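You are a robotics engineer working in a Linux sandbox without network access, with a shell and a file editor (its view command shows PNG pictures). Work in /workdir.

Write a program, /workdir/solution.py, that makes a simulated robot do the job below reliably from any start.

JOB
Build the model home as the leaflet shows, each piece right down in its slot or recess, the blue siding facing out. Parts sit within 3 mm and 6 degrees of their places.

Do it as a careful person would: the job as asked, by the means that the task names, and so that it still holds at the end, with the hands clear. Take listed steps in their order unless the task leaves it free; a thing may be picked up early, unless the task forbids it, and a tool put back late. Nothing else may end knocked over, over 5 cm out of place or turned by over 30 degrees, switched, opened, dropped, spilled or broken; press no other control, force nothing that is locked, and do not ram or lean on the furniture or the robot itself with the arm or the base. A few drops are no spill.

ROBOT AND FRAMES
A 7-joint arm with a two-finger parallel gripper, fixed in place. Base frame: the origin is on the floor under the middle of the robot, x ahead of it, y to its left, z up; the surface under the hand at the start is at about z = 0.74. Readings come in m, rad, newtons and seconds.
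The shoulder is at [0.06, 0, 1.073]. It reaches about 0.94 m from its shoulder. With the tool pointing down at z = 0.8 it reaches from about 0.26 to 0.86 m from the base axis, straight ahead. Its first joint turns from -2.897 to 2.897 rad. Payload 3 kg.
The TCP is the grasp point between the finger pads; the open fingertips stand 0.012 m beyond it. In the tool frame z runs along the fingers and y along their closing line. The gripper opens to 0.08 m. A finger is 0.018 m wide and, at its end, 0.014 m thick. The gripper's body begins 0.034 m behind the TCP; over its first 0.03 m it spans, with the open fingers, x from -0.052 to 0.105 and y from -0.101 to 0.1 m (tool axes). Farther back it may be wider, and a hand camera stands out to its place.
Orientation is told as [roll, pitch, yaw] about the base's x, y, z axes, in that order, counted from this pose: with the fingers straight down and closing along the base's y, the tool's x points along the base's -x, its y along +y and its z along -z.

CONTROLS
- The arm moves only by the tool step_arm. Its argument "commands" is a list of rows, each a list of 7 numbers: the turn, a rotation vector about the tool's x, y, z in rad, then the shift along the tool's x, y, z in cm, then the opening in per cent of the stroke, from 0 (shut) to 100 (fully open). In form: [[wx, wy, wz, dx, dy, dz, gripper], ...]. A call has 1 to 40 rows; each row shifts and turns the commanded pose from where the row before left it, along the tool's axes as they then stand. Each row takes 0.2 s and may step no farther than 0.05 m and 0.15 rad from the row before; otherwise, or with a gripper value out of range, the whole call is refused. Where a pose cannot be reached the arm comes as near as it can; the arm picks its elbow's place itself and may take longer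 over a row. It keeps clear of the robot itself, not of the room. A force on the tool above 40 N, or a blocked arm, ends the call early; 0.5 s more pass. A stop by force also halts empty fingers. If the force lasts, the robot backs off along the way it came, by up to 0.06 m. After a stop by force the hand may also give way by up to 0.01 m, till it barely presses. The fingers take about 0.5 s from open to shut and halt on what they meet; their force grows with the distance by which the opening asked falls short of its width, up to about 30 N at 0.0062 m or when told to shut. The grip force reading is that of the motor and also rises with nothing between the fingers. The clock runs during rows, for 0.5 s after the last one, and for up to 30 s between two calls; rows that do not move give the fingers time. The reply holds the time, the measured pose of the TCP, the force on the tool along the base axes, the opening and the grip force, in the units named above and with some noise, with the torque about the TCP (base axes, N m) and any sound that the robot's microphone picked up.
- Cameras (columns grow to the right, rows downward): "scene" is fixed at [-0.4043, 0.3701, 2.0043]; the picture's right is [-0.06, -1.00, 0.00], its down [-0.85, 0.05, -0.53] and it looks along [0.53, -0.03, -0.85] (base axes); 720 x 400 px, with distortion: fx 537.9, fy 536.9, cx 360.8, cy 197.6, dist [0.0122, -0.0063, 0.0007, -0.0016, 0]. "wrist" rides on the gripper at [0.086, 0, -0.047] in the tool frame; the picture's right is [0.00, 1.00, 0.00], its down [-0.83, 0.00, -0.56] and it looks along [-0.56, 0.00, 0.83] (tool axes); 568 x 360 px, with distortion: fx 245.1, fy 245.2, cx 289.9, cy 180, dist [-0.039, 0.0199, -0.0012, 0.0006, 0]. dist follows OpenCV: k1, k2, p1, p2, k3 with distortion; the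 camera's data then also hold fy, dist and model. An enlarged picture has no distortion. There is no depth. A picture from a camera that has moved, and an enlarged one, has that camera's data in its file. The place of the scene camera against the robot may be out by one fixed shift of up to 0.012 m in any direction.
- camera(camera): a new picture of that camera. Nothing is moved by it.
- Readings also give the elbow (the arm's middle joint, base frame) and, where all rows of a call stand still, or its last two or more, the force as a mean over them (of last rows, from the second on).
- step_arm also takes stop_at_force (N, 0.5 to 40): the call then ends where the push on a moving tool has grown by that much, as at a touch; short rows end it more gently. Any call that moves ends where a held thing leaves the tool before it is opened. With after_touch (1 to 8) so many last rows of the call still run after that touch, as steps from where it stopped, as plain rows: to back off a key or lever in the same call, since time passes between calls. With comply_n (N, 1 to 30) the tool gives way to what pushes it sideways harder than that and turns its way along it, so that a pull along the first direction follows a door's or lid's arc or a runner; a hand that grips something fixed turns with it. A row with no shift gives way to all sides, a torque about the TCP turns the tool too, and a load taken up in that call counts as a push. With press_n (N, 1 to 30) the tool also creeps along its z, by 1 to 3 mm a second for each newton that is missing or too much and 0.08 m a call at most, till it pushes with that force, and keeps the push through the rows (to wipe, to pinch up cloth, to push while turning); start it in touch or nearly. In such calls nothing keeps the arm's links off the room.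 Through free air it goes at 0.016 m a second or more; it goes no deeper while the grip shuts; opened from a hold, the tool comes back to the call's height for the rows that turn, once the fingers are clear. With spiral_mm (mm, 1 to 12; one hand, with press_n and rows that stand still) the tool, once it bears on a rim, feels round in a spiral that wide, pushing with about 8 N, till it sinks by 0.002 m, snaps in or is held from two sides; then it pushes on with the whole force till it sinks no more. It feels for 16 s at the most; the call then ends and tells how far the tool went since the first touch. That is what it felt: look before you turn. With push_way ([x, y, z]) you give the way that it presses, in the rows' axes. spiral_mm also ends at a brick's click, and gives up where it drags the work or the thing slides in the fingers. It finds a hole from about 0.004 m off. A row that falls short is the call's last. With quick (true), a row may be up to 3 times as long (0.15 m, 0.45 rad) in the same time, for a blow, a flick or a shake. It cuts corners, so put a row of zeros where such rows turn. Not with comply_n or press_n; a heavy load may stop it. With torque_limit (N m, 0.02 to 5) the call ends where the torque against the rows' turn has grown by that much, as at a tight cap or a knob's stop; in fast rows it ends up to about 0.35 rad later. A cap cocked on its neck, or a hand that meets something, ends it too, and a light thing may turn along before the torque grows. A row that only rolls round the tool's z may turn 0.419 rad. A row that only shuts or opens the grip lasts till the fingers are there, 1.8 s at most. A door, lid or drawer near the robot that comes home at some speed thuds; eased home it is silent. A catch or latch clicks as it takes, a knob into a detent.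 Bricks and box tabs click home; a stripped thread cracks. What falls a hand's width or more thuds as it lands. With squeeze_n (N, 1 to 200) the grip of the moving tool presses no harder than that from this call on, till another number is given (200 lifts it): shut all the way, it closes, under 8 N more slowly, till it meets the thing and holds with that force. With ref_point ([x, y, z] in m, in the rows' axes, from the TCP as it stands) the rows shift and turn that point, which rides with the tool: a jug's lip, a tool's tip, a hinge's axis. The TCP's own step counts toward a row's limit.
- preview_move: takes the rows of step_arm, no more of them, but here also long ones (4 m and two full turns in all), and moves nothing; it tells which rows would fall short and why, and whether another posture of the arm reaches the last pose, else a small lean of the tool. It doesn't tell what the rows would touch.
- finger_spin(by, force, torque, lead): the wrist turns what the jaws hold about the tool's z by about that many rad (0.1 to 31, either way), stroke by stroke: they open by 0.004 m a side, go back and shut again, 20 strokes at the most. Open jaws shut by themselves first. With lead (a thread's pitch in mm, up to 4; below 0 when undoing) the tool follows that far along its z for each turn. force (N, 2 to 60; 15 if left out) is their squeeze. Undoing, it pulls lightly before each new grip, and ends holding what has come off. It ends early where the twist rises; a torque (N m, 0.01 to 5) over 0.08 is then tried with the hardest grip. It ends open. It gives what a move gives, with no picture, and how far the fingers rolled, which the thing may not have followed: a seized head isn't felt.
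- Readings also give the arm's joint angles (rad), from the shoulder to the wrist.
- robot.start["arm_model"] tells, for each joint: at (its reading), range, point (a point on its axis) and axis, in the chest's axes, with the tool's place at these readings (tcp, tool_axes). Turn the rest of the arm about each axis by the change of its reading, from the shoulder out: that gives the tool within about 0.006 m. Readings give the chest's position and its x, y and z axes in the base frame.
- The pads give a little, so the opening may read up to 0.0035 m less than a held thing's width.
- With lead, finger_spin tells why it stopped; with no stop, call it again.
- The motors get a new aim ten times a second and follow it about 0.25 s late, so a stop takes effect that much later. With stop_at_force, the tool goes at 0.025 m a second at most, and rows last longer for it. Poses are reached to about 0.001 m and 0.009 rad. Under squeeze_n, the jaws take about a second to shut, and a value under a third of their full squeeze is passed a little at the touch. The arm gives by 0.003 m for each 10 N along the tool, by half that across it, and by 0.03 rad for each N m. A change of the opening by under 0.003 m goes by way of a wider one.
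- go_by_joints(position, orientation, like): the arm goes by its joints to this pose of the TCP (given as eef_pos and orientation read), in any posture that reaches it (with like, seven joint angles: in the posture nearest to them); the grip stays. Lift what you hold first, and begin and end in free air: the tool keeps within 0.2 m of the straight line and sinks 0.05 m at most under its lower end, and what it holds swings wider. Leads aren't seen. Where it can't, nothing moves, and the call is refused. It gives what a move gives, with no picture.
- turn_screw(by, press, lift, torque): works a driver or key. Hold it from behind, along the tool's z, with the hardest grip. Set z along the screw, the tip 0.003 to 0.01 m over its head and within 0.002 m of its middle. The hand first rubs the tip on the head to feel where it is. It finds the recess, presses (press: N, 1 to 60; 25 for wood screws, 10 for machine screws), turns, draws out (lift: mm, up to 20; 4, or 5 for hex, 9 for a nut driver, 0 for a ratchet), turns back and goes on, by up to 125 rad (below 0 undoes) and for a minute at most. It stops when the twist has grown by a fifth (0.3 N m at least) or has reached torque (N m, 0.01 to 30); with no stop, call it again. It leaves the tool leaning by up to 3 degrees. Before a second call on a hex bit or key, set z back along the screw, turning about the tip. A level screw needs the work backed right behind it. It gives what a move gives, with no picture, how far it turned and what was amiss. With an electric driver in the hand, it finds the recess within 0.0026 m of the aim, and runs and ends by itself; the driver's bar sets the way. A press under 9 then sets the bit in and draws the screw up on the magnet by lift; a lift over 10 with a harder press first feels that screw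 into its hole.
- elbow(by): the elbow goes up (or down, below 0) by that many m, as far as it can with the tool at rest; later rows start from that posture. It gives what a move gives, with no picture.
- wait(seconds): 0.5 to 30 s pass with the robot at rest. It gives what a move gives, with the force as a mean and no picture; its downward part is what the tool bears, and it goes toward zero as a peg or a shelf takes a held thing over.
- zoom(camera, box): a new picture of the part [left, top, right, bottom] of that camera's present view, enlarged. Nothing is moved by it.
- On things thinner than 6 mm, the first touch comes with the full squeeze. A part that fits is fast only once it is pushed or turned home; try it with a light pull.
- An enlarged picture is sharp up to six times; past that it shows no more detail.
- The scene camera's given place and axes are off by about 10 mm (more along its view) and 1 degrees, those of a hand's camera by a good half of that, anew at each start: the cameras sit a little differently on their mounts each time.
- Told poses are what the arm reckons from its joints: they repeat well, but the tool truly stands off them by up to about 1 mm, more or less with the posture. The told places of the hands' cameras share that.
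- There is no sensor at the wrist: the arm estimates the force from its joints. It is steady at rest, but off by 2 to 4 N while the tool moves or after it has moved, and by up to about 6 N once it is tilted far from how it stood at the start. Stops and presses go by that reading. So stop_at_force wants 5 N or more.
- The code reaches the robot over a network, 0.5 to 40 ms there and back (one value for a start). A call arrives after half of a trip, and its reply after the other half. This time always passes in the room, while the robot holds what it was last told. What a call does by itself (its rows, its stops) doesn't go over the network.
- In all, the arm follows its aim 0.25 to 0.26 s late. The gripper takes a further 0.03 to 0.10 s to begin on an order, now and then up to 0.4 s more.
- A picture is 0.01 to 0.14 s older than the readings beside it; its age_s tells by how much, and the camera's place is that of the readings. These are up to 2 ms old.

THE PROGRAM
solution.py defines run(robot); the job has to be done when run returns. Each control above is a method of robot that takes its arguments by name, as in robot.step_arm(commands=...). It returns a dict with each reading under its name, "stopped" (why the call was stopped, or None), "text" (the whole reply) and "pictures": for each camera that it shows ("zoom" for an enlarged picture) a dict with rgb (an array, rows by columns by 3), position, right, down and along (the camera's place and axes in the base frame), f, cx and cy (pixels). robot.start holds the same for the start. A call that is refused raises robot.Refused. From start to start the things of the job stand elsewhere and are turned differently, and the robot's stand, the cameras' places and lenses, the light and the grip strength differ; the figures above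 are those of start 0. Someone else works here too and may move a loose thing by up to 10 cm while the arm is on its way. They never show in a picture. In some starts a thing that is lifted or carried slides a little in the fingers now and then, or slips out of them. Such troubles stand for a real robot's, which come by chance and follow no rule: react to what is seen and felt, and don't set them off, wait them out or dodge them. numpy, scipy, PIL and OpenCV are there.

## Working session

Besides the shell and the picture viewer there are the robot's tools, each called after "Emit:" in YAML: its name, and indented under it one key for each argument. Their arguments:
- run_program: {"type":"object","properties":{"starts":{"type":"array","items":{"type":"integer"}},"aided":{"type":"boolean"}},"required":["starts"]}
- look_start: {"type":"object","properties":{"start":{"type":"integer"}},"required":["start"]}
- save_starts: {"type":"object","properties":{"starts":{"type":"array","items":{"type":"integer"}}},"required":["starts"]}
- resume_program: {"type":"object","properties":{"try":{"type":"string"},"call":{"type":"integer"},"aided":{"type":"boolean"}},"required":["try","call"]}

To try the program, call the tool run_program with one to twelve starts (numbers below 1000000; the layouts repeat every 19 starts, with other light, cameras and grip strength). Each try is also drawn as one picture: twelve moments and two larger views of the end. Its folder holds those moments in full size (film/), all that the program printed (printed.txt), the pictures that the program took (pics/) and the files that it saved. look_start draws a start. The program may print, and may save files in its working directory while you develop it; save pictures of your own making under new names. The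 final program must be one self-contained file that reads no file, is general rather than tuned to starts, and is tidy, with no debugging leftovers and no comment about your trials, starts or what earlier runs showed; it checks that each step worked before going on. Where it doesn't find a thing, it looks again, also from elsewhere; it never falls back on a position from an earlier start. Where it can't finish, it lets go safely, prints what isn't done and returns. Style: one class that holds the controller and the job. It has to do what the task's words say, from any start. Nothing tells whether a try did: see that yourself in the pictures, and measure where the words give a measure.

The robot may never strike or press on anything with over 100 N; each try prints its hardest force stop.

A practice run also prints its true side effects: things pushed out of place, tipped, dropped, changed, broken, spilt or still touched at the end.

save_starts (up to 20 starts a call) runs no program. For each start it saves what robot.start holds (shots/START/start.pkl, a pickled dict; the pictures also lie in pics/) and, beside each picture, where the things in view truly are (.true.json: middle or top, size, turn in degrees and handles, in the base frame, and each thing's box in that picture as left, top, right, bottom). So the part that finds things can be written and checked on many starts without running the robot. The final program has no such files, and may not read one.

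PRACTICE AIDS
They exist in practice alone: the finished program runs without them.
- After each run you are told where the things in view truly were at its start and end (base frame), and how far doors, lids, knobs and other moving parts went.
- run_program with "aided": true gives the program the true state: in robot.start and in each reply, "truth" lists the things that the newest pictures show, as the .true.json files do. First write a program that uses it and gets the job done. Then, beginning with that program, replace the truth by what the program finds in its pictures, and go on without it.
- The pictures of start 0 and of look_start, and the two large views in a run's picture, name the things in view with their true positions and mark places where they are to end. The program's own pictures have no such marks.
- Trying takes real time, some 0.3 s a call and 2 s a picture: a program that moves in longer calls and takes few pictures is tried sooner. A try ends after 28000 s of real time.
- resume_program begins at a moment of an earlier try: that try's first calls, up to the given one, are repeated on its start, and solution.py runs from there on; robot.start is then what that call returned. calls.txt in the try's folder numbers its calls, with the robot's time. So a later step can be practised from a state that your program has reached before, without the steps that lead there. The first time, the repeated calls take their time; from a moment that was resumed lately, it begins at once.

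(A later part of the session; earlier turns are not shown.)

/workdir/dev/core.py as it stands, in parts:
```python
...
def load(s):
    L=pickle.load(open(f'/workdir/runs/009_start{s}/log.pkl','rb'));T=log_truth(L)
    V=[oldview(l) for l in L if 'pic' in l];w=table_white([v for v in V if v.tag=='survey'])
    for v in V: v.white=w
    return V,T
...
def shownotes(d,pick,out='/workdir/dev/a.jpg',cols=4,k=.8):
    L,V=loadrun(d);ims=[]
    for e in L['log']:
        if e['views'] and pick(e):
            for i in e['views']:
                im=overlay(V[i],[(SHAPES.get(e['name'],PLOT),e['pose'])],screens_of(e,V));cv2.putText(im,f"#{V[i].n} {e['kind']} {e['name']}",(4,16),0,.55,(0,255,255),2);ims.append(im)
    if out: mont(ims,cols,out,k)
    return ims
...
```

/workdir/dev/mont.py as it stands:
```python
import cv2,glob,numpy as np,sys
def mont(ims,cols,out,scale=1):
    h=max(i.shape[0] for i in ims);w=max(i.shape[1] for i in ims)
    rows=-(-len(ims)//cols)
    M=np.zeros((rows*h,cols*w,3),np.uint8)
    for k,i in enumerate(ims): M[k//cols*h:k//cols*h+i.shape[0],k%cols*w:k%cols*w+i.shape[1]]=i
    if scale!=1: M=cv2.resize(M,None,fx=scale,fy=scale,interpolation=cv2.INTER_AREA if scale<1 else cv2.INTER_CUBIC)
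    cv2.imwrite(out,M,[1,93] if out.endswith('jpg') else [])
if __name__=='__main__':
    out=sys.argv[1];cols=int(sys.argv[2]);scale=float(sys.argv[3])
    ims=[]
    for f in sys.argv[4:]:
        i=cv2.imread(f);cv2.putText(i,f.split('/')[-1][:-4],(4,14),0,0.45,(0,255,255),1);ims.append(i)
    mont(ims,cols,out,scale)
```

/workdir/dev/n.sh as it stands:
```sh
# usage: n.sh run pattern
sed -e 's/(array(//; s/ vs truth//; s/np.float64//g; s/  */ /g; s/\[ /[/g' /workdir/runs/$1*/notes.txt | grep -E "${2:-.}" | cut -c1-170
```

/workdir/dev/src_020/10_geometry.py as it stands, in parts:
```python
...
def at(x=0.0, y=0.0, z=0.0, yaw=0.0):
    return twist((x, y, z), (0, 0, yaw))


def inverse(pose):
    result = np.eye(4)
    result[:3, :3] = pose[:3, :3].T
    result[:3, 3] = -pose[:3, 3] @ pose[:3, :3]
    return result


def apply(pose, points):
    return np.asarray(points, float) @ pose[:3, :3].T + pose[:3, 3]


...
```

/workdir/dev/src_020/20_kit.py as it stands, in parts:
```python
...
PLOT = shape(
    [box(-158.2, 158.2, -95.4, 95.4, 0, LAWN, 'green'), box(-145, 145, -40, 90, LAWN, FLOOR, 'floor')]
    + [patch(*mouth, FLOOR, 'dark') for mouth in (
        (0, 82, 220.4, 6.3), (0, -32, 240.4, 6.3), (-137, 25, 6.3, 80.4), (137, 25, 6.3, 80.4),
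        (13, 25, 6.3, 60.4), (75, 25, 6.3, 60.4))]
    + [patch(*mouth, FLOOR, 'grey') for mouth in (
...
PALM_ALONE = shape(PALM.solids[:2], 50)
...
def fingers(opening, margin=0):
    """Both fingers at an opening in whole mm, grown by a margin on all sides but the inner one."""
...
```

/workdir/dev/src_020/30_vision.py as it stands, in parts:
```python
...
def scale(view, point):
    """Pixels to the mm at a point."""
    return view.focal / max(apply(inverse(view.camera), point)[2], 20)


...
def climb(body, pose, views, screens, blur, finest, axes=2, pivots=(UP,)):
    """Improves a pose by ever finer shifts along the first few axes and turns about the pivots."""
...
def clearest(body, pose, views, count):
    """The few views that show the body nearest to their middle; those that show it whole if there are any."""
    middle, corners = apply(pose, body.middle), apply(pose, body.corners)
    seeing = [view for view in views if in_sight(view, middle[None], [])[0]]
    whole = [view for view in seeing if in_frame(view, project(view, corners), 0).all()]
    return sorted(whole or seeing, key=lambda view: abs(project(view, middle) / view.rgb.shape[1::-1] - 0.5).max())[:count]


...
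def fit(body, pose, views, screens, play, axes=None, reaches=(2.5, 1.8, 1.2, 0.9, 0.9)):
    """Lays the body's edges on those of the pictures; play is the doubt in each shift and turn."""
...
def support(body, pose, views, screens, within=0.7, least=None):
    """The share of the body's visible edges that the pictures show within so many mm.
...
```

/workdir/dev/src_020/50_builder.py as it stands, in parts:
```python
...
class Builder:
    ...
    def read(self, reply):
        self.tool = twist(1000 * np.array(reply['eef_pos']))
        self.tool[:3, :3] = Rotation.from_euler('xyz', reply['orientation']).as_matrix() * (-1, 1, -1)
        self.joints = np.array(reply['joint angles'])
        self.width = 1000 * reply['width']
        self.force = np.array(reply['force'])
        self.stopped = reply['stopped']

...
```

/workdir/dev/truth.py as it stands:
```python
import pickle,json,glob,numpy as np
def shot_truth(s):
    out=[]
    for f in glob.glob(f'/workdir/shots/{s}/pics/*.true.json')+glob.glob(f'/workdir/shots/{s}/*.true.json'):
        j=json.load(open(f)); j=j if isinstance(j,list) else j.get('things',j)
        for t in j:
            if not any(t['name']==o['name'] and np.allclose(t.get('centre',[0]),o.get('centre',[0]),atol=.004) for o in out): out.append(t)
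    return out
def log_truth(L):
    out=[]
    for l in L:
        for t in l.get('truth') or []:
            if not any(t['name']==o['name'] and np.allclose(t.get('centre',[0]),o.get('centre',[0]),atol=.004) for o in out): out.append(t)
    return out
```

View /workdir/dev/a.jpg

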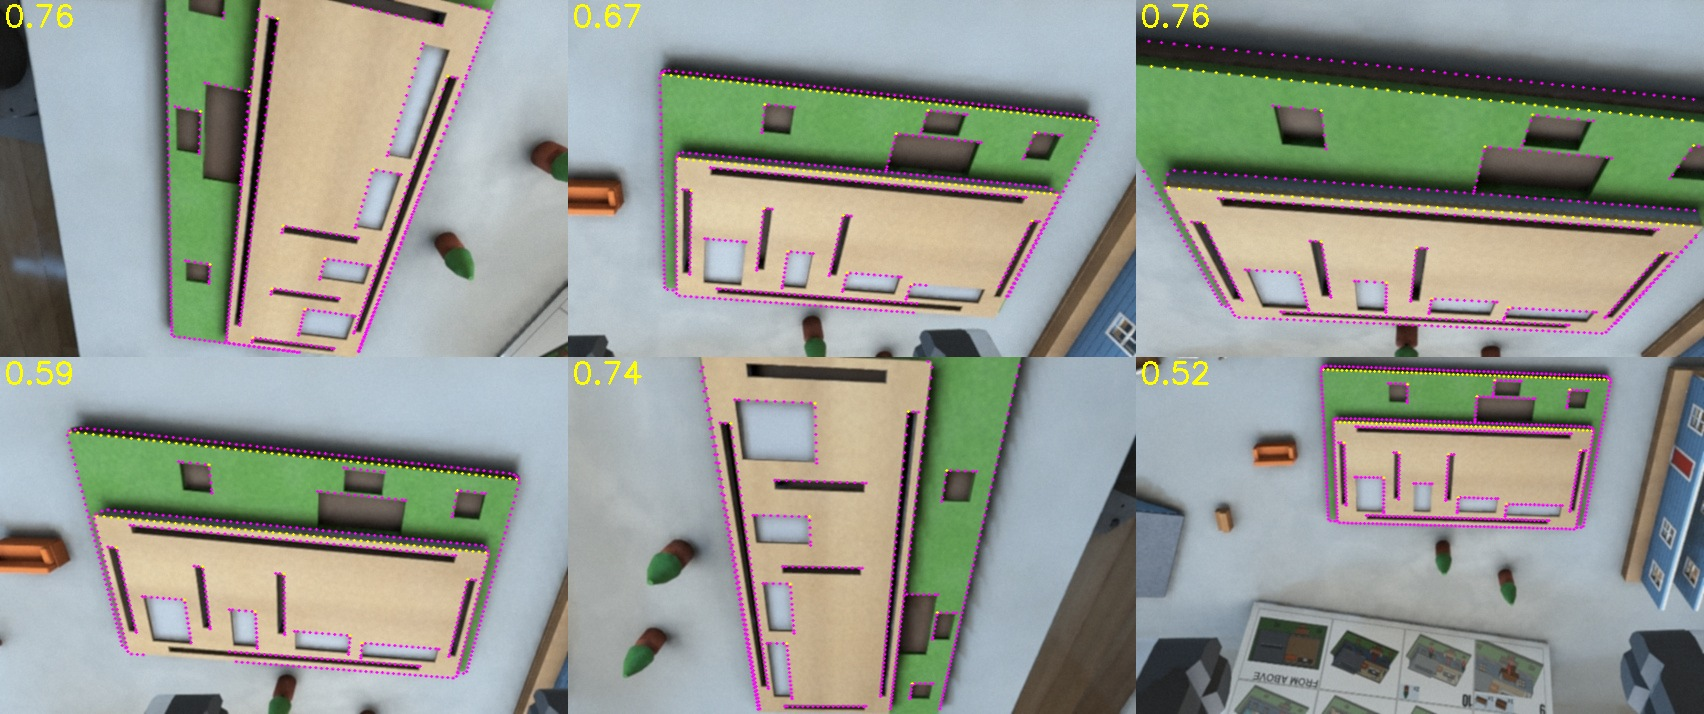

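```bash
cd /workdir; export OMP_NUM_THREADS=1; cat > /tmp/t.py <<'E'
exec(open('/workdir/dev/core.py').read())
def loadsome(d,ids):
    L=pickle.load(open(d+'/log.pkl','rb'));V=[]
    for i in ids(L):
        v=Record(**L['views'][i]);v.rgb=np.ascontiguousarray(cv2.imdecode(v.png,1)[...,::-1]);v.maps={};v.image=np.log(np.float32(v.rgb)+25)
        v.camera=v.told;v.screens=[(fingers(round(v.width),3),v.tool),(PALM_ALONE,v.tool)];V.append(v)
    return L,V
for d in sorted(glob.glob('runs/01[789]*')+glob.glob('runs/020*')):
    L,V=loadsome(d,lambda L:[e for e in L['log'] if e['kind']=='calibrate'][0]['views']+list(range(10)))
    g=L['log'][0]['pose'];views=V[:-10]+clearest(PLOT,g,V[-10:],2);out=[]
    for guess in (g,g@at(0,50,0,np.pi)):
        row=[]
        for view in views:
            pose = climb(PLOT, guess, [view], [], 10, 1, axes=3)
            pose = fit(PLOT, pose, [view], [], (5, 5, 5, 0.02, 0.02, 0.02), reaches=(1.8, 1.5, 1.2, 0.9, 0.9))
            row.append((support(PLOT, pose, [view], []),support(PLOT, pose, [view], [],2/scale(view,pose[:3,3]))))
        out.append(np.array(row))
    print(d[-12:],(100*out[0].T).astype(int).tolist(),'false',(100*out[1].max(0)).astype(int))
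E
python3 /tmp/t.py
```

```text
017_start102 [[97, 85, 90, 88, 92, 73], [93, 90, 87, 89, 96, 88]] false [60 64]
017_start104 [[93, 93, 92, 91, 94, 76], [96, 93, 89, 92, 95, 89]] false [58 62]
017_start105 [[80, 83, 86, 80, 80, 60, 65], [95, 93, 87, 92, 96, 89, 88]] false [55 65]
017_start106 [[83, 77, 86, 83, 85, 61, 75], [96, 92, 86, 91, 95, 86, 88]] false [58 66]
017_start107 [[94, 84, 89, 91, 70, 89], [98, 90, 90, 96, 96, 81]] false [61 67]
/017_start62 [[80, 82, 96, 86, 85, 75, 84], [91, 91, 97, 96, 96, 95, 97]] false [63 69]
/017_start64 [[89, 86, 87, 87, 92, 70], [98, 94, 86, 93, 97, 88]] false [58 67]
/017_start72 [[69, 81, 76, 79, 68, 50, 50], [95, 94, 82, 91, 95, 83, 83]] false [61 67]
/017_start74 [[85, 89, 83, 85, 69, 88], [96, 96, 94, 98, 97, 85]] false [62 76]
/017_start86 [[92, 92, 92, 87, 93, 82, 84], [96, 94, 88, 93, 95, 91, 89]] false [59 65]
018_start108 [[72, 79, 87, 88, 68, 87, 55], [96, 91, 92, 96, 93, 96, 84]] false [59 71]
018_start109 [[84, 88, 94, 94, 94, 70, 85], [98, 96, 95, 96, 89, 90, 98]] false [72 73]
018_start110 [[88, 87, 90, 88, 89, 87, 75], [97, 97, 89, 96, 98, 91, 97]] false [65 70]
018_start111 [[76, 80, 92, 85, 79, 60, 87], [90, 95, 97, 97, 93, 94, 97]] false [59 66]
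018_start112 [[67, 78, 66, 70, 70, 47], [94, 92, 89, 96, 91, 89]] false [51 74]
018_start113 [[95, 87, 88, 93, 90, 71], [98, 95, 85, 95, 97, 91]] false [64 69]
018_start114 [[89, 80, 87, 81, 85, 76, 62], [98, 95, 94, 94, 94, 93, 89]] false [70 72]
018_start115 [[80, 75, 82, 68, 77, 58], [95, 90, 85, 90, 94, 85]] false [52 63]
019_start116 [[71, 81, 85, 78, 73, 54], [94, 93, 86, 90, 96, 87]] false [56 64]
019_start117 [[93, 84, 92, 89, 90, 88, 85], [94, 92, 90, 92, 94, 92, 87]] false [60 67]
019_start118 [[88, 87, 93, 92, 87, 92, 66], [88, 96, 95, 96, 95, 98, 90]] false [72 73]
019_start119 [[68, 72, 85, 83, 73, 59, 49], [87, 92, 92, 94, 96, 90, 93]] false [62 70]
019_start120 [[87, 87, 90, 78, 84, 70], [95, 95, 86, 92, 94, 91]] false [60 65]
019_start121 [[79, 74, 81, 80, 87, 59], [96, 90, 83, 90, 95, 87]] false [56 64]
019_start122 [[88, 92, 85, 89, 86], [96, 97, 97, 98, 97]] false [54 59]
019_start123 [[74, 72, 79, 66, 77, 51, 46], [93, 90, 84, 87, 94, 87, 86]] false [54 65]
019_start124 [[89, 91, 91, 84, 91, 83, 84], [95, 94, 89, 92, 97, 88, 88]] false [58 62]
019_start126 [[84, 82, 83, 87, 64, 73], [97, 91, 90, 96, 80, 95]] false [58 76]
019_start129 [[79, 86, 86, 89, 88, 61, 52], [97, 95, 87, 94, 97, 90, 92]] false [64 70]
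019_start131 [[92, 94, 85, 94, 73, 90], [97, 94, 92, 98, 96, 85]] false [62 77]
020_start125 [[93, 83, 91, 89, 89, 86, 80], [98, 92, 88, 93, 95, 94, 90]] false [58 62]
020_start127 [[84, 89, 96, 96, 82, 84, 69], [96, 92, 95, 95, 93, 98, 90]] false [64 65]
020_start128 [[85, 87, 95, 92, 95, 81, 86], [97, 97, 96, 97, 89, 92, 99]] false [72 73]
020_start130 [[90, 95, 97, 85, 87, 75, 85], [91, 85, 98, 93, 94, 97, 97]] false [64 66]
020_start132 [[96, 84, 88, 93, 91, 70], [98, 95, 85, 95, 97, 91]] false [65 70]
020_start133 [[83, 86, 87, 89, 78, 70], [97, 95, 95, 95, 95, 89]] false [52 67]
020_start134 [[75, 66, 75, 59, 74, 52], [93, 91, 82, 85, 92, 84]] false [53 65]
020_start135 [[84, 85, 91, 83, 86, 71], [96, 94, 89, 93, 97, 92]] false [61 67]
020_start138 [[75, 72, 85, 86, 71, 62, 56], [88, 91, 94, 95, 96, 92, 95]] false [60 68]
020_start140 [[89, 83, 86, 85, 88, 67], [98, 93, 85, 92, 96, 88]] false [57 66]
020_start145 [[74, 63, 67, 76, 38, 67], [95, 86, 85, 94, 91, 90]] false [52 73]
020_start148 [[71, 83, 76, 79, 68, 52, 49], [95, 94, 82, 91, 95, 80, 88]] false [59 69]
```

```bash
cd /workdir; export OMP_NUM_THREADS=1; cat > /tmp/t.py <<'E'
exec(open('/workdir/dev/core.py').read())
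a=shownotes('020_start130',lambda e:e['kind']=='examine' and e['n'] in (153,197,212),None)+shownotes('020_start128',lambda e:e['kind']=='examine' and e['n'] in (139,186,257),None)
mont(a,4,'dev/a.jpg',.7)
E
python3 /tmp/t.py; sh dev/n.sh 020_start125 "steps|tree|>>>" | grep -v "held\|entry\|step_arm" | cut -c1-150 | head -70
```

```text
#457 t671 examine steps 1.70 1.35 [0.5 0.6 -0.5] yaw -0.1 tilt 0
#461 t680 pick steps 0.98 merit 11.6 tilt 0.00 side 0 final False [-0.5 0.4 -0. ] yaw -0.2 tilt 0
#464 t684 grasp steps 15.6 z 0.2
#471 t698 down steps -0.4 True off [534.1 18.5 -10.4] [1. -2. -2369.]
#479 t710 examine steps 1.20 1.34 1.56 1.48 1.25 1.21 1.15 1.08 1.66 1.66 [0.2 0.7 1.8] yaw -0.7 tilt 0
#482 t717 pick steps 0.80 merit 11.6 tilt 0.35 side 0 final True [0.5 0.2 -0.1] yaw -0.4 tilt 0
#485 >>> steps: the hand met something
#489 t727 examine steps 1.63 1.30 1.58 1.45 1.26 1.31 1.32 0.84 1.74 1.74 [0.1 0.8 1.4] yaw -0.5 tilt 0
#494 t742 pick steps 0.98 merit 11.6 tilt 0.00 side 0 final False [-0.5 -0.3 -0. ] yaw -0.3 tilt 0
#497 t746 grasp steps 15.3 z 0.5
#504 t759 down steps -0.3 True off [342.8 138.3 -9.9] [2. -2. -1848.]
#512 t771 examine steps 1.67 1.36 [-0.3 0.8 1.5] yaw -0.4 tilt 0
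#516 t775 pick steps 0.81 merit 11.6 tilt 0.35 side 0 final True [0.4 -0. -0. ] yaw -0.1 tilt 0
#520 t780 grasp steps 27.3 z -0.1
#534 t800 down steps -0.1 True off [-0.3 -0.4 -0.1] [0. 2. -2.]
#535 t803 down steps -0.4 True off [-0.1 -0.3 -0.4] [-2. -3. -4.]
#543 t813 examine steps 1.72 1.65 [-1.2 -0.2 -0.6] yaw -0.6 tilt 0
#544 t813 inspect steps lift -0.5 shift 0.4 tilt 0.2 off [-0.4 -0.1 -0.5] [3. -2. -4.]
#549 t821 examine tree 1.82 [-0.3 0.6 1. ] yaw 103.2 tilt 0
#553 t828 pick tree 0.99 merit 20.4 tilt 0.35 side 0 final True [-1.1 0.5 0.1] yaw 103.2 tilt 0
#556 t833 grasp tree 20.0 z 0.1
#565 t846 examine tree 1.01 0.85 0.41 0.16 0.17 0.80 0.18 -0.07 0.53 0.08 0.00 0.22 [-134.2 54.7 46. ] yaw -58.8 tilt 89
#571 t859 examine tree 0.65 0.35 0.41 0.47 0.63 0.65 0.41 0.74 0.70 0.53 0.52 0.60 [-150.6 -12.6 20.6] yaw 45.9 tilt 89
#575 t870 examine tree 0.60 0.62 0.48 0.57 0.60 0.55 0.57 0.00 0.00 0.65 0.00 0.00 [-182.1 51.7 6.5] yaw -16.3 tilt 89
#579 t879 examine tree 0.88 0.90 0.88 0.97 0.63 0.62 0.80 0.70 0.89 0.00 0.70 0.94 [-300.3 -87.8 -3. ] yaw 9.3 tilt 0
#583 t888 examine tree 0.90 0.73 0.72 0.56 0.58 0.72 0.70 0.86 0.77 0.00 0.00 0.00 [-304.2 -84. -3. ] yaw 11.8 tilt 0
#590 t902 examine tree 1.69 [-0.3 0.7 -0.5] yaw 176.1 tilt 89
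#595 t913 pick tree 0.95 merit -2.4 tilt 0.00 side 2 final False [-1.1 0.3 -0.5] yaw 176.1 tilt 89
#598 t917 grasp tree 57.5 z 0.1
#605 t929 down tree -0.2 True off [413.2 27.9 -81.9] [728. -1733. 1768.]
#612 t939 examine tree 1.74 [0.5 0.9 0.1] yaw 175.9 tilt 89
#617 t947 pick tree 0.95 merit -2.4 tilt 0.76 side 2 final False [0.1 0.8 -0.5] yaw 176.1 tilt 89
#620 t951 grasp tree 19.5 z -0.2
#630 t969 down tree 0.0 True off [69. 423.3 -25.6] [240. 108. 2325.]
#638 t979 examine tree 0.97 1.66 0.41 0.41 0.57 0.57 0.56 1.69 1.71 [-1.3 0.6 0.9] yaw 14.9 tilt 0
#641 t986 pick tree 0.97 merit 20.3 tilt 0.35 side 0 final True [-1.3 0.8 0.1] yaw 14.9 tilt 0
#644 t990 grasp tree 20.0 z -0.5
#658 t1008 down tree 6.4 True off [-0.5 -0.5 6.4] [2. -1. -1.]
#664 t1014 down tree 6.6 True off [-0.6 0.3 6.6] [2. -0. -1.]
#669 t1019 down tree 6.5 True off [1.1 0.1 6.5] [2. 1. -1.]
#674 t1023 down tree 6.7 True off [-0.9 -1.4 6.7] [2. -0. 0.]
#679 t1028 down tree 6.3 True off [0.9 -1.6 6.3] [2. 2. -1.]
#684 t1033 down tree 6.9 True off [-1.6 0.4 6.9] [2. -0. -0.]
#689 t1038 down tree 7.0 True off [1.7 -0.6 7. ] [-0. 2. -0.]
#694 t1042 down tree 8.0 True off [-3. -0.7 8. ] [2. 1. -0.]
#695 >>> tree: it does not go into its place
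#702 t1059 down tree 2.2 True off [-169.4 390.2 -7.8] [0. -0. -1759.]
#709 t1068 examine tree 1.85 [0.1 0.7 1.7] yaw -130.8 tilt 0
#713 t1075 pick tree 0.97 merit 20.3 tilt 0.35 side 0 final True [-0.5 -0.1 0.1] yaw -130.7 tilt 0
#716 t1080 grasp tree 20.0 z 0.1
#725 t1094 examine tree 0.00 0.41 0.42 0.41 0.42 0.42 0.42 0.21 0.44 0.00 0.00 0.00 [-115.7 92.3 5.4] yaw -57.3 tilt 89
#732 t1107 examine tree 1.64 1.59 1.58 1.59 1.58 1.59 1.58 1.42 1.42 1.41 1.41 1.40 [0. 0.5 0.5] yaw -2.4 tilt 89
#736 t1115 pick tree 0.99 merit -3.5 tilt 0.00 side 2 final False [-0.3 0.8 -0.5] yaw -2.3 tilt 89
#739 t1119 grasp tree 20.0 z 0.2
#747 t1135 down tree -0.2 True off [21. -428.7 -180. ] [1376. -1055. -1425.]
#755 t1145 examine tree 1.47 1.43 1.43 1.42 1.46 1.43 0.48 1.36 1.33 [-0.6 0.8 -1. ] yaw -2.8 tilt 89
#760 t1156 pick tree 0.89 merit -3.5 tilt 0.76 side 2 final False [-1. -0.4 -0.5] yaw -2.8 tilt 89
#763 t1160 grasp tree 19.5 z 0.2
#773 t1178 down tree -0.1 True off [168.7 414.9 -49.1] [-193. 127. -1834.]
#780 t1188 examine tree 1.05 1.81 0.57 0.57 0.56 0.47 0.41 1.76 1.76 [-0. 0.7 1.1] yaw 95.0 tilt 0
#784 t1198 pick tree 0.98 merit 20.4 tilt 0.35 side 0 final True [-0.7 0.1 0.1] yaw 95.0 tilt 0
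#787 t1203 grasp tree 19.8 z 0.1
#801 t1219 down tree 6.1 True off [-0.5 -0.4 6.1] [-2. -0. 3.]
#806 t1224 down tree 6.4 True off [-1.3 0.3 6.4] [-2. -0. 3.]
#811 t1230 down tree 0.5 True off [-0.2 1.3 0.5] [-2. -0. 3.]
#812 t1232 down tree 0.1 True off [-0. 0.4 0.1] [-2. -0. 3.]
#815 >>> Stopped: given up by the hook
#816 >>> Not in place: tree, tree
```

View /workdir/dev/a.jpg

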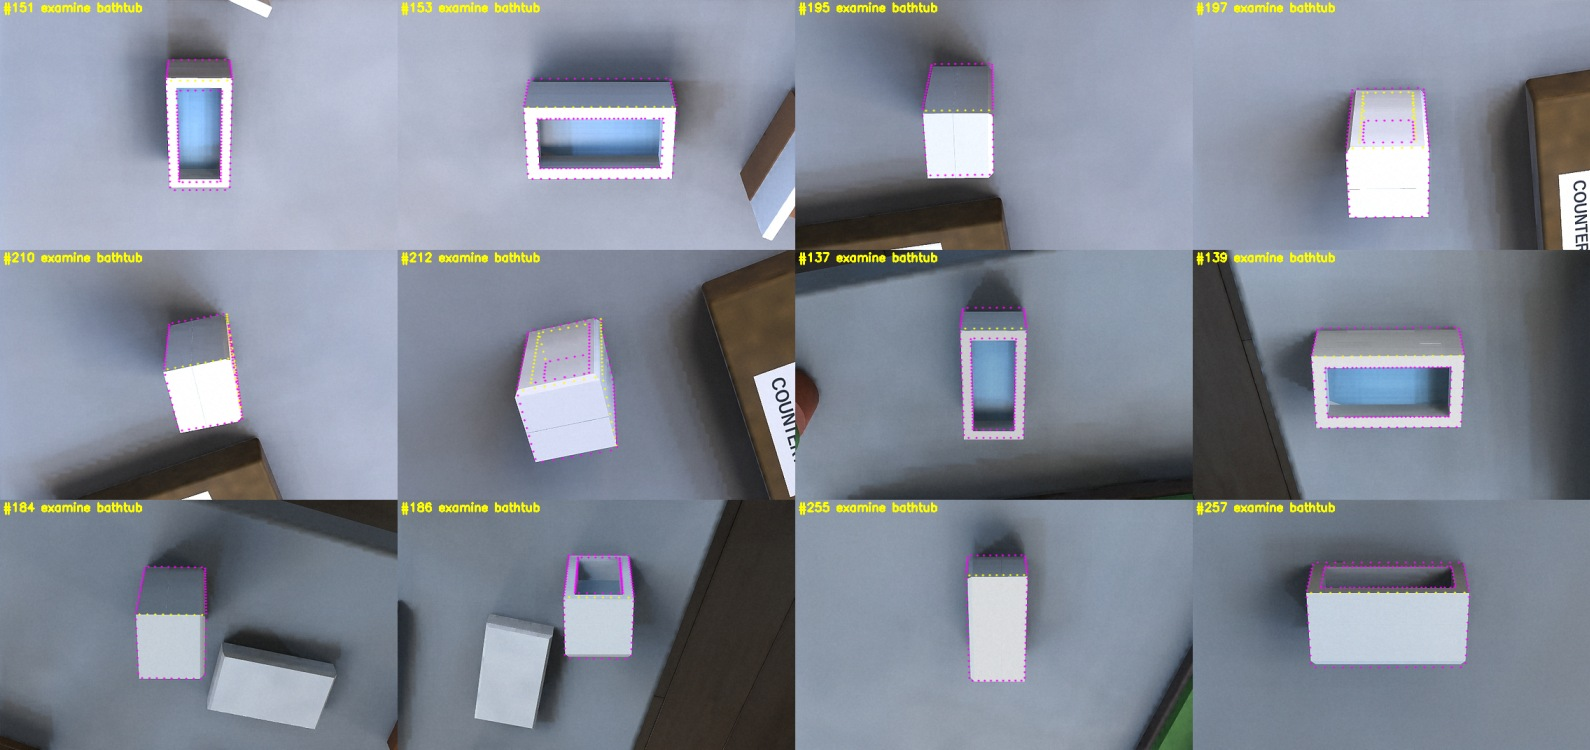

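```bash
cd /workdir; export OMP_NUM_THREADS=1; cat > /tmp/t.py <<'E'
exec(open('/workdir/dev/core.py').read())
import re,collections
rows=[]
for d in sorted(glob.glob('runs/01[6-9]*')+glob.glob('runs/020*')):
    log=pickle.load(open(d+'/log.pkl','rb'))['log'];txt=open(d+'/notes.txt').read()
    slips=[int(n) for n in re.findall(r'#(\d+) >>> tree: (?:it slipped|the arm was)',txt)]
    anyslip=len(re.findall(r'>>> (?!tree).*(?:slipped|held thing)',txt));slid=len(re.findall(r' slid ',txt))
    for i,e in enumerate(log):
        if e['kind']=='grasp' and e['name']=='tree' and e['pose'][2,2]>.9 and i+1<len(log) and log[i+1]['kind']=='held':
            j=i+1;tl=[]
            while j<len(log) and log[j]['kind'] not in('examine',):
                if log[j]['kind']=='held' and log[j]['truth']:
                    T=[t for t in log[j]['truth'] if t['name']=='model tree']
                    if T: tl.append(min(T,key=lambda t:np.linalg.norm(1000*np.array(t['centre'])-log[j]['pose'][:3,3]))['tilt'])
                j+=1
            end=log[j]['n'] if j<len(log) else 1e9
            h=inverse(log[i+1]['grip']);tilt=np.arctan2(-h[2,0],-h[2,2]);pad=apply(h,(0,0,7))[2]
            rows.append((d[-12:],e['n'],float(e['info'].split()[0]),round(tilt,2),round(pad,1),max(tl or [0]),any(e['n']<s<end for s in slips),anyslip,slid))
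for r in rows:
    if r[5]>=3 or r[6]: print(r)
c=collections.defaultdict(lambda:[0,0,0])
for r in rows:
    k=(round(abs(r[3])/.17),r[4]>26);c[k][0]+=1;c[k][1]+=r[5]>=3;c[k][2]+=r[6]
print(sorted(c.items()))
E
python3 /tmp/t.py
```

```text
Traceback (most recent call last):
  File "/tmp/t.py", line 18, in <module>
    rows.append((d[-12:],e['n'],float(e['info'].split()[0]),round(tilt,2),round(pad,1),max(tl or [0]),any(e['n']<s<end for s in slips),anyslip,slid))
                                      ^^^^^^^^^^^^^^^
AttributeError: 'float' object has no attribute 'split'
```

```bash
cd /workdir; ls; ls dev dev/src; wc -l dev/src/*; cat dev/ed.py; cat dev/mk.sh; cat dev/hooks.py
```

```text
dev
pics
runs
shots
solution.py
start0
dev:
a.jpg
a.png
b.jpg
base.py
c.jpg
cal.pkl
cal12.pkl
cases.py
core.py
drops.py
ed.py
fitparts.py
fitplot.py
geo.py
hooks.py
ins.py
m0.jpg
m1.jpg
m2.jpg
m3.jpg
mk.sh
mont.py
n.sh
names.py
ortho.py
s19.jpg
s28.jpg
showlog.py
slides.py
src
src_011
src_015
src_016
src_017
src_018
src_020
stats.py
t1.py
t_cal.py
t_col.py
t_grip.py
t_h.py
t_plan.py
t_search.py
t_slide.py
t_sup.py
truth.py

dev/src:
10_geometry.py
20_kit.py
30_vision.py
40_arm.py
50_builder.py
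  264 dev/src/10_geometry.py
  206 dev/src/20_kit.py
  415 dev/src/30_vision.py
   82 dev/src/40_arm.py
  922 dev/src/50_builder.py
 1889 total
def sub(f,a,b,n=1):
    s=open(f).read(); assert s.count(a)>=1,(f,a); open(f,'w').write(s.replace(a,b) if n==0 else s.replace(a,b,n))
def cut(f,a,b,new):
    s=open(f).read(); i=s.index(a); j=s.index(b,i) if b else len(s); open(f,'w').write(s[:i]+new+s[j:])
G='/workdir/dev/src/10_geometry.py';V='/workdir/dev/src/30_vision.py';B='/workdir/dev/src/50_builder.py';K='/workdir/dev/src/20_kit.py';A='/workdir/dev/src/40_arm.py';H='/workdir/dev/hooks.py'
cd /workdir; cat dev/src/[0-8]*.py > solution.py
if [ "$1" != final ]; then cat dev/hooks.py >> solution.py; fi
python3 -m py_compile solution.py && wc -l solution.py; rm -rf __pycache__


# ======== development hooks ========
import pickle, time, traceback, resource
np.set_printoptions(suppress=True, linewidth=200, precision=1)
STRESS = 0
DROP = 0
class Spy:
    def __init__(s, robot, out):
        s.robot, s.out, s.start, s.Refused, s.n, s.truth, s.t = robot, out, robot.start, robot.Refused, 0, None, 0
    def __getattr__(s, name):
        def call(**k):
            s.n += 1
            try: r = getattr(s.robot, name)(**k)
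            except s.Refused as e:
                s.out.write(f'   #{s.n} {name} REFUSED {e}\n'); raise
            s.truth = r.get('truth', s.truth); s.t = r.get('time', s.t)
            if (r.get('stopped') and 'as much as was asked' not in r['text']) or 'sound' in r.get('text', '') or 'heard' in r.get('text', '') or k.get('spiral_mm'):
                extra = [l[:200] for l in r['text'].split('\n') if l.split(':')[0] not in ('time','eef_pos','orientation','torque','finger_force','joint angles','elbow','chest position','chest axes','truth') and 'joints allow' not in l]
                s.out.write(f'   #{s.n} {name} {extra}\n')
            return r
        return call
class Dev(Builder):
    def note(s, kind, piece, pose, views, info):
        spy = s.robot; name = 'model ' + (piece.name if piece else 'plot'); body = piece.body if piece else PLOT
        line = f'#{spy.n} t{spy.t:.0f} {kind} {name[6:]} {info}'
        mid = apply(pose, body.middle)
        if views and spy.truth:
            T = [t for t in spy.truth if t['name'] == name]
            if T:
                t = min(T, key=lambda t: np.linalg.norm(1000 * np.array(t['centre']) - mid))
                line += f" vs truth {mid - 1000 * np.array(t['centre'])} yaw {np.degrees(wrap(np.arctan2(pose[1,0],pose[0,0]) - np.radians(t['yaw']))):.1f} tilt {t['tilt']}"
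        if kind == 'held':
            d = step_to(s.grip, inverse(views[0].tool) @ pose, s.pads()); line += f' by {d[:3]} {(1e3 * d[3:]).round()}'
        if kind == 'inspect': line += f' off {(inverse(s.plot) @ pose - piece.home)[:3, 3]} {(1e3 * turn_of(inverse(s.plot @ piece.home) @ pose)).round()}'
        if kind == 'plot': line += f' moved {(pose - s.plot)[:3, 3]} {(1e3 * turn_of(pose @ inverse(s.plot))).round()}'
        if kind in ('entry', 'down', 'spiral', 'end'):
            d = step_to(s.plot @ piece.home, pose, s.tool @ s.pads()); line += f' off {d[:3]} {(1e3 * d[3:]).round()}'
        spy.out.write(line + '\n'); spy.out.flush()
        s.log.append(dict(n=spy.n, kind=kind, name=name[6:], step=piece and piece.step, pose=pose, info=info, truth=spy.truth if views else None, plot=s.plot, rack=s.rack, grip=s.grip, tool=s.tool, aim=s.aim,
            held=s.held and s.held.name, placed=[p.step for p in s.pieces if p.placed], poses=[p.pose for p in s.pieces],
            things=[(p.name, s.plot @ p.home if p.placed else p.pose, p is piece) for p in s.pieces if p is not s.held], views=[v.id for v in views]))
    inject, skipped = np.zeros(2), 0
    def over(s, place, rise, shift=(0, 0)): return super().over(place, rise, np.add(shift, s.inject))
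    def insert(s, place, depth, aside, take_aim):
        if STRESS:
            rng = np.random.default_rng(int(abs(s.plot[0, 3]) * 100) + s.robot.n); a = rng.uniform(0, 2 * np.pi)
            s.inject = STRESS * np.array([np.cos(a), np.sin(a) * (0.5 if s.held.name in WALLS else 1)])
            s.robot.out.write(f'#{s.robot.n} t0 inject {s.held.name} {s.inject}\n')
        try: super().insert(place, depth, aside, take_aim)
        finally: s.inject = np.zeros(2)
    was_dropped, pending, began = (), None, 0
    def let_fall(s):
        s.pending = None; s.robot.out.write(f'#{s.robot.n} t{s.robot.t:.0f} DROP {s.held.name} z {(s.tool @ s.grip)[2, 3] - TABLE:.0f} in plot {(inverse(s.plot) @ s.tool)[:2, 3]}\n')
        s.set_fingers(s.held_width + 14); s.set_fingers(0)
        raise Setback('dropped by the hook')
    def hop(s, joints):
        if s.pending and s.pending.random() < 0.6:
            super().hop(s.joints + s.pending.uniform(0.05, 1) * (joints - s.joints)); s.let_fall()
        return super().hop(joints)
    def travel(s, goal):
        p = s.held
        if DROP and p and p.step not in s.was_dropped:
            seed = int(abs(s.plot[0, 3]) * 1000); s.was_dropped += (p.step,); rng = np.random.default_rng(seed + p.step)
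            if rng.random() < DROP[p.name in WALLS]: s.pending = rng
        super().travel(goal)
        if s.pending: s.let_fall()
    def recover(s):
        if s.robot.t > 4000: raise RuntimeError('too long')
        if s.robot.t > s.began + 420 and not s.held: raise Impasse('given up by the hook')
        super().recover()
    def photograph(s, box):
        v = super().photograph(box); v.id = len(s.views)
        s.views.append(Record(id=v.id, n=s.robot.n, truth=s.robot.truth, focal=v.focal, width=v.width, centre=v.centre, reported=v.reported, reading=v.reading,
            png=cv2.imencode('.jpg', v.rgb[..., ::-1], [1, 96, cv2.IMWRITE_JPEG_SAMPLING_FACTOR, cv2.IMWRITE_JPEG_SAMPLING_FACTOR_444])[1]))
        return v
    def dump(s):
        keep = lambda v: {k: x for k, x in vars(s.place_camera(v)).items() if k != 'screens'}
        pickle.dump(dict(log=s.log, views=[keep(v) for v in s.views], mount=s.mount, told_mount=s.told_mount, bias=s.bias, plot=s.plot, white=s.white,
            leaflet=s.leaflet and (vars(s.leaflet[0]), s.leaflet[1]), charts=(s.table_top, s.table_room)), open('log.pkl', 'wb'))
    def persist(s, step, piece):
        s.began = s.robot.t
        try: super().persist(step, piece)
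        except Impasse as e:
            if not DROP or s.held: raise
            print(f'SKIPPED {piece.name}: {e}'); s.skipped += 1; piece.trail = []
            if s.skipped > 1: raise
        finally: s.dump()
def run(robot):
    out = open('notes.txt', 'w'); spy = Spy(robot, out); b = Dev(spy); pickle.dump({k: v for k, v in robot.start.items()}, open('start.pkl', 'wb')); b.log, b.views = [], []; t0 = time.time()
    import builtins
    def say(*a): out.write(f'#{spy.n} >>> ' + ' '.join(map(str, a)) + '\n'); said.append(a[0]); (said.count(a[0]) < 2 and 'hook' not in a[0] or 'SKIP' in a[0]) and builtins.print(*a)
    said = []
    globals()['print'] = say
    try: b.build(); b.retire()
    except (Impasse, Setback) as e: say(f'Stopped: {e}'); b.retire()
    except Exception: say(traceback.format_exc()[-700:])
    finally:
        out.write(f'real {time.time() - t0:.0f}s cpu {time.process_time():.0f}s rss {resource.getrusage(0).ru_maxrss // 1024} sim {spy.t:.0f}s calls {spy.n} pics {len(b.views)} mount {b.mount[:3, 3]} {1e3 * turn_of(b.mount)}\n'); out.close()
        b.dump()
```

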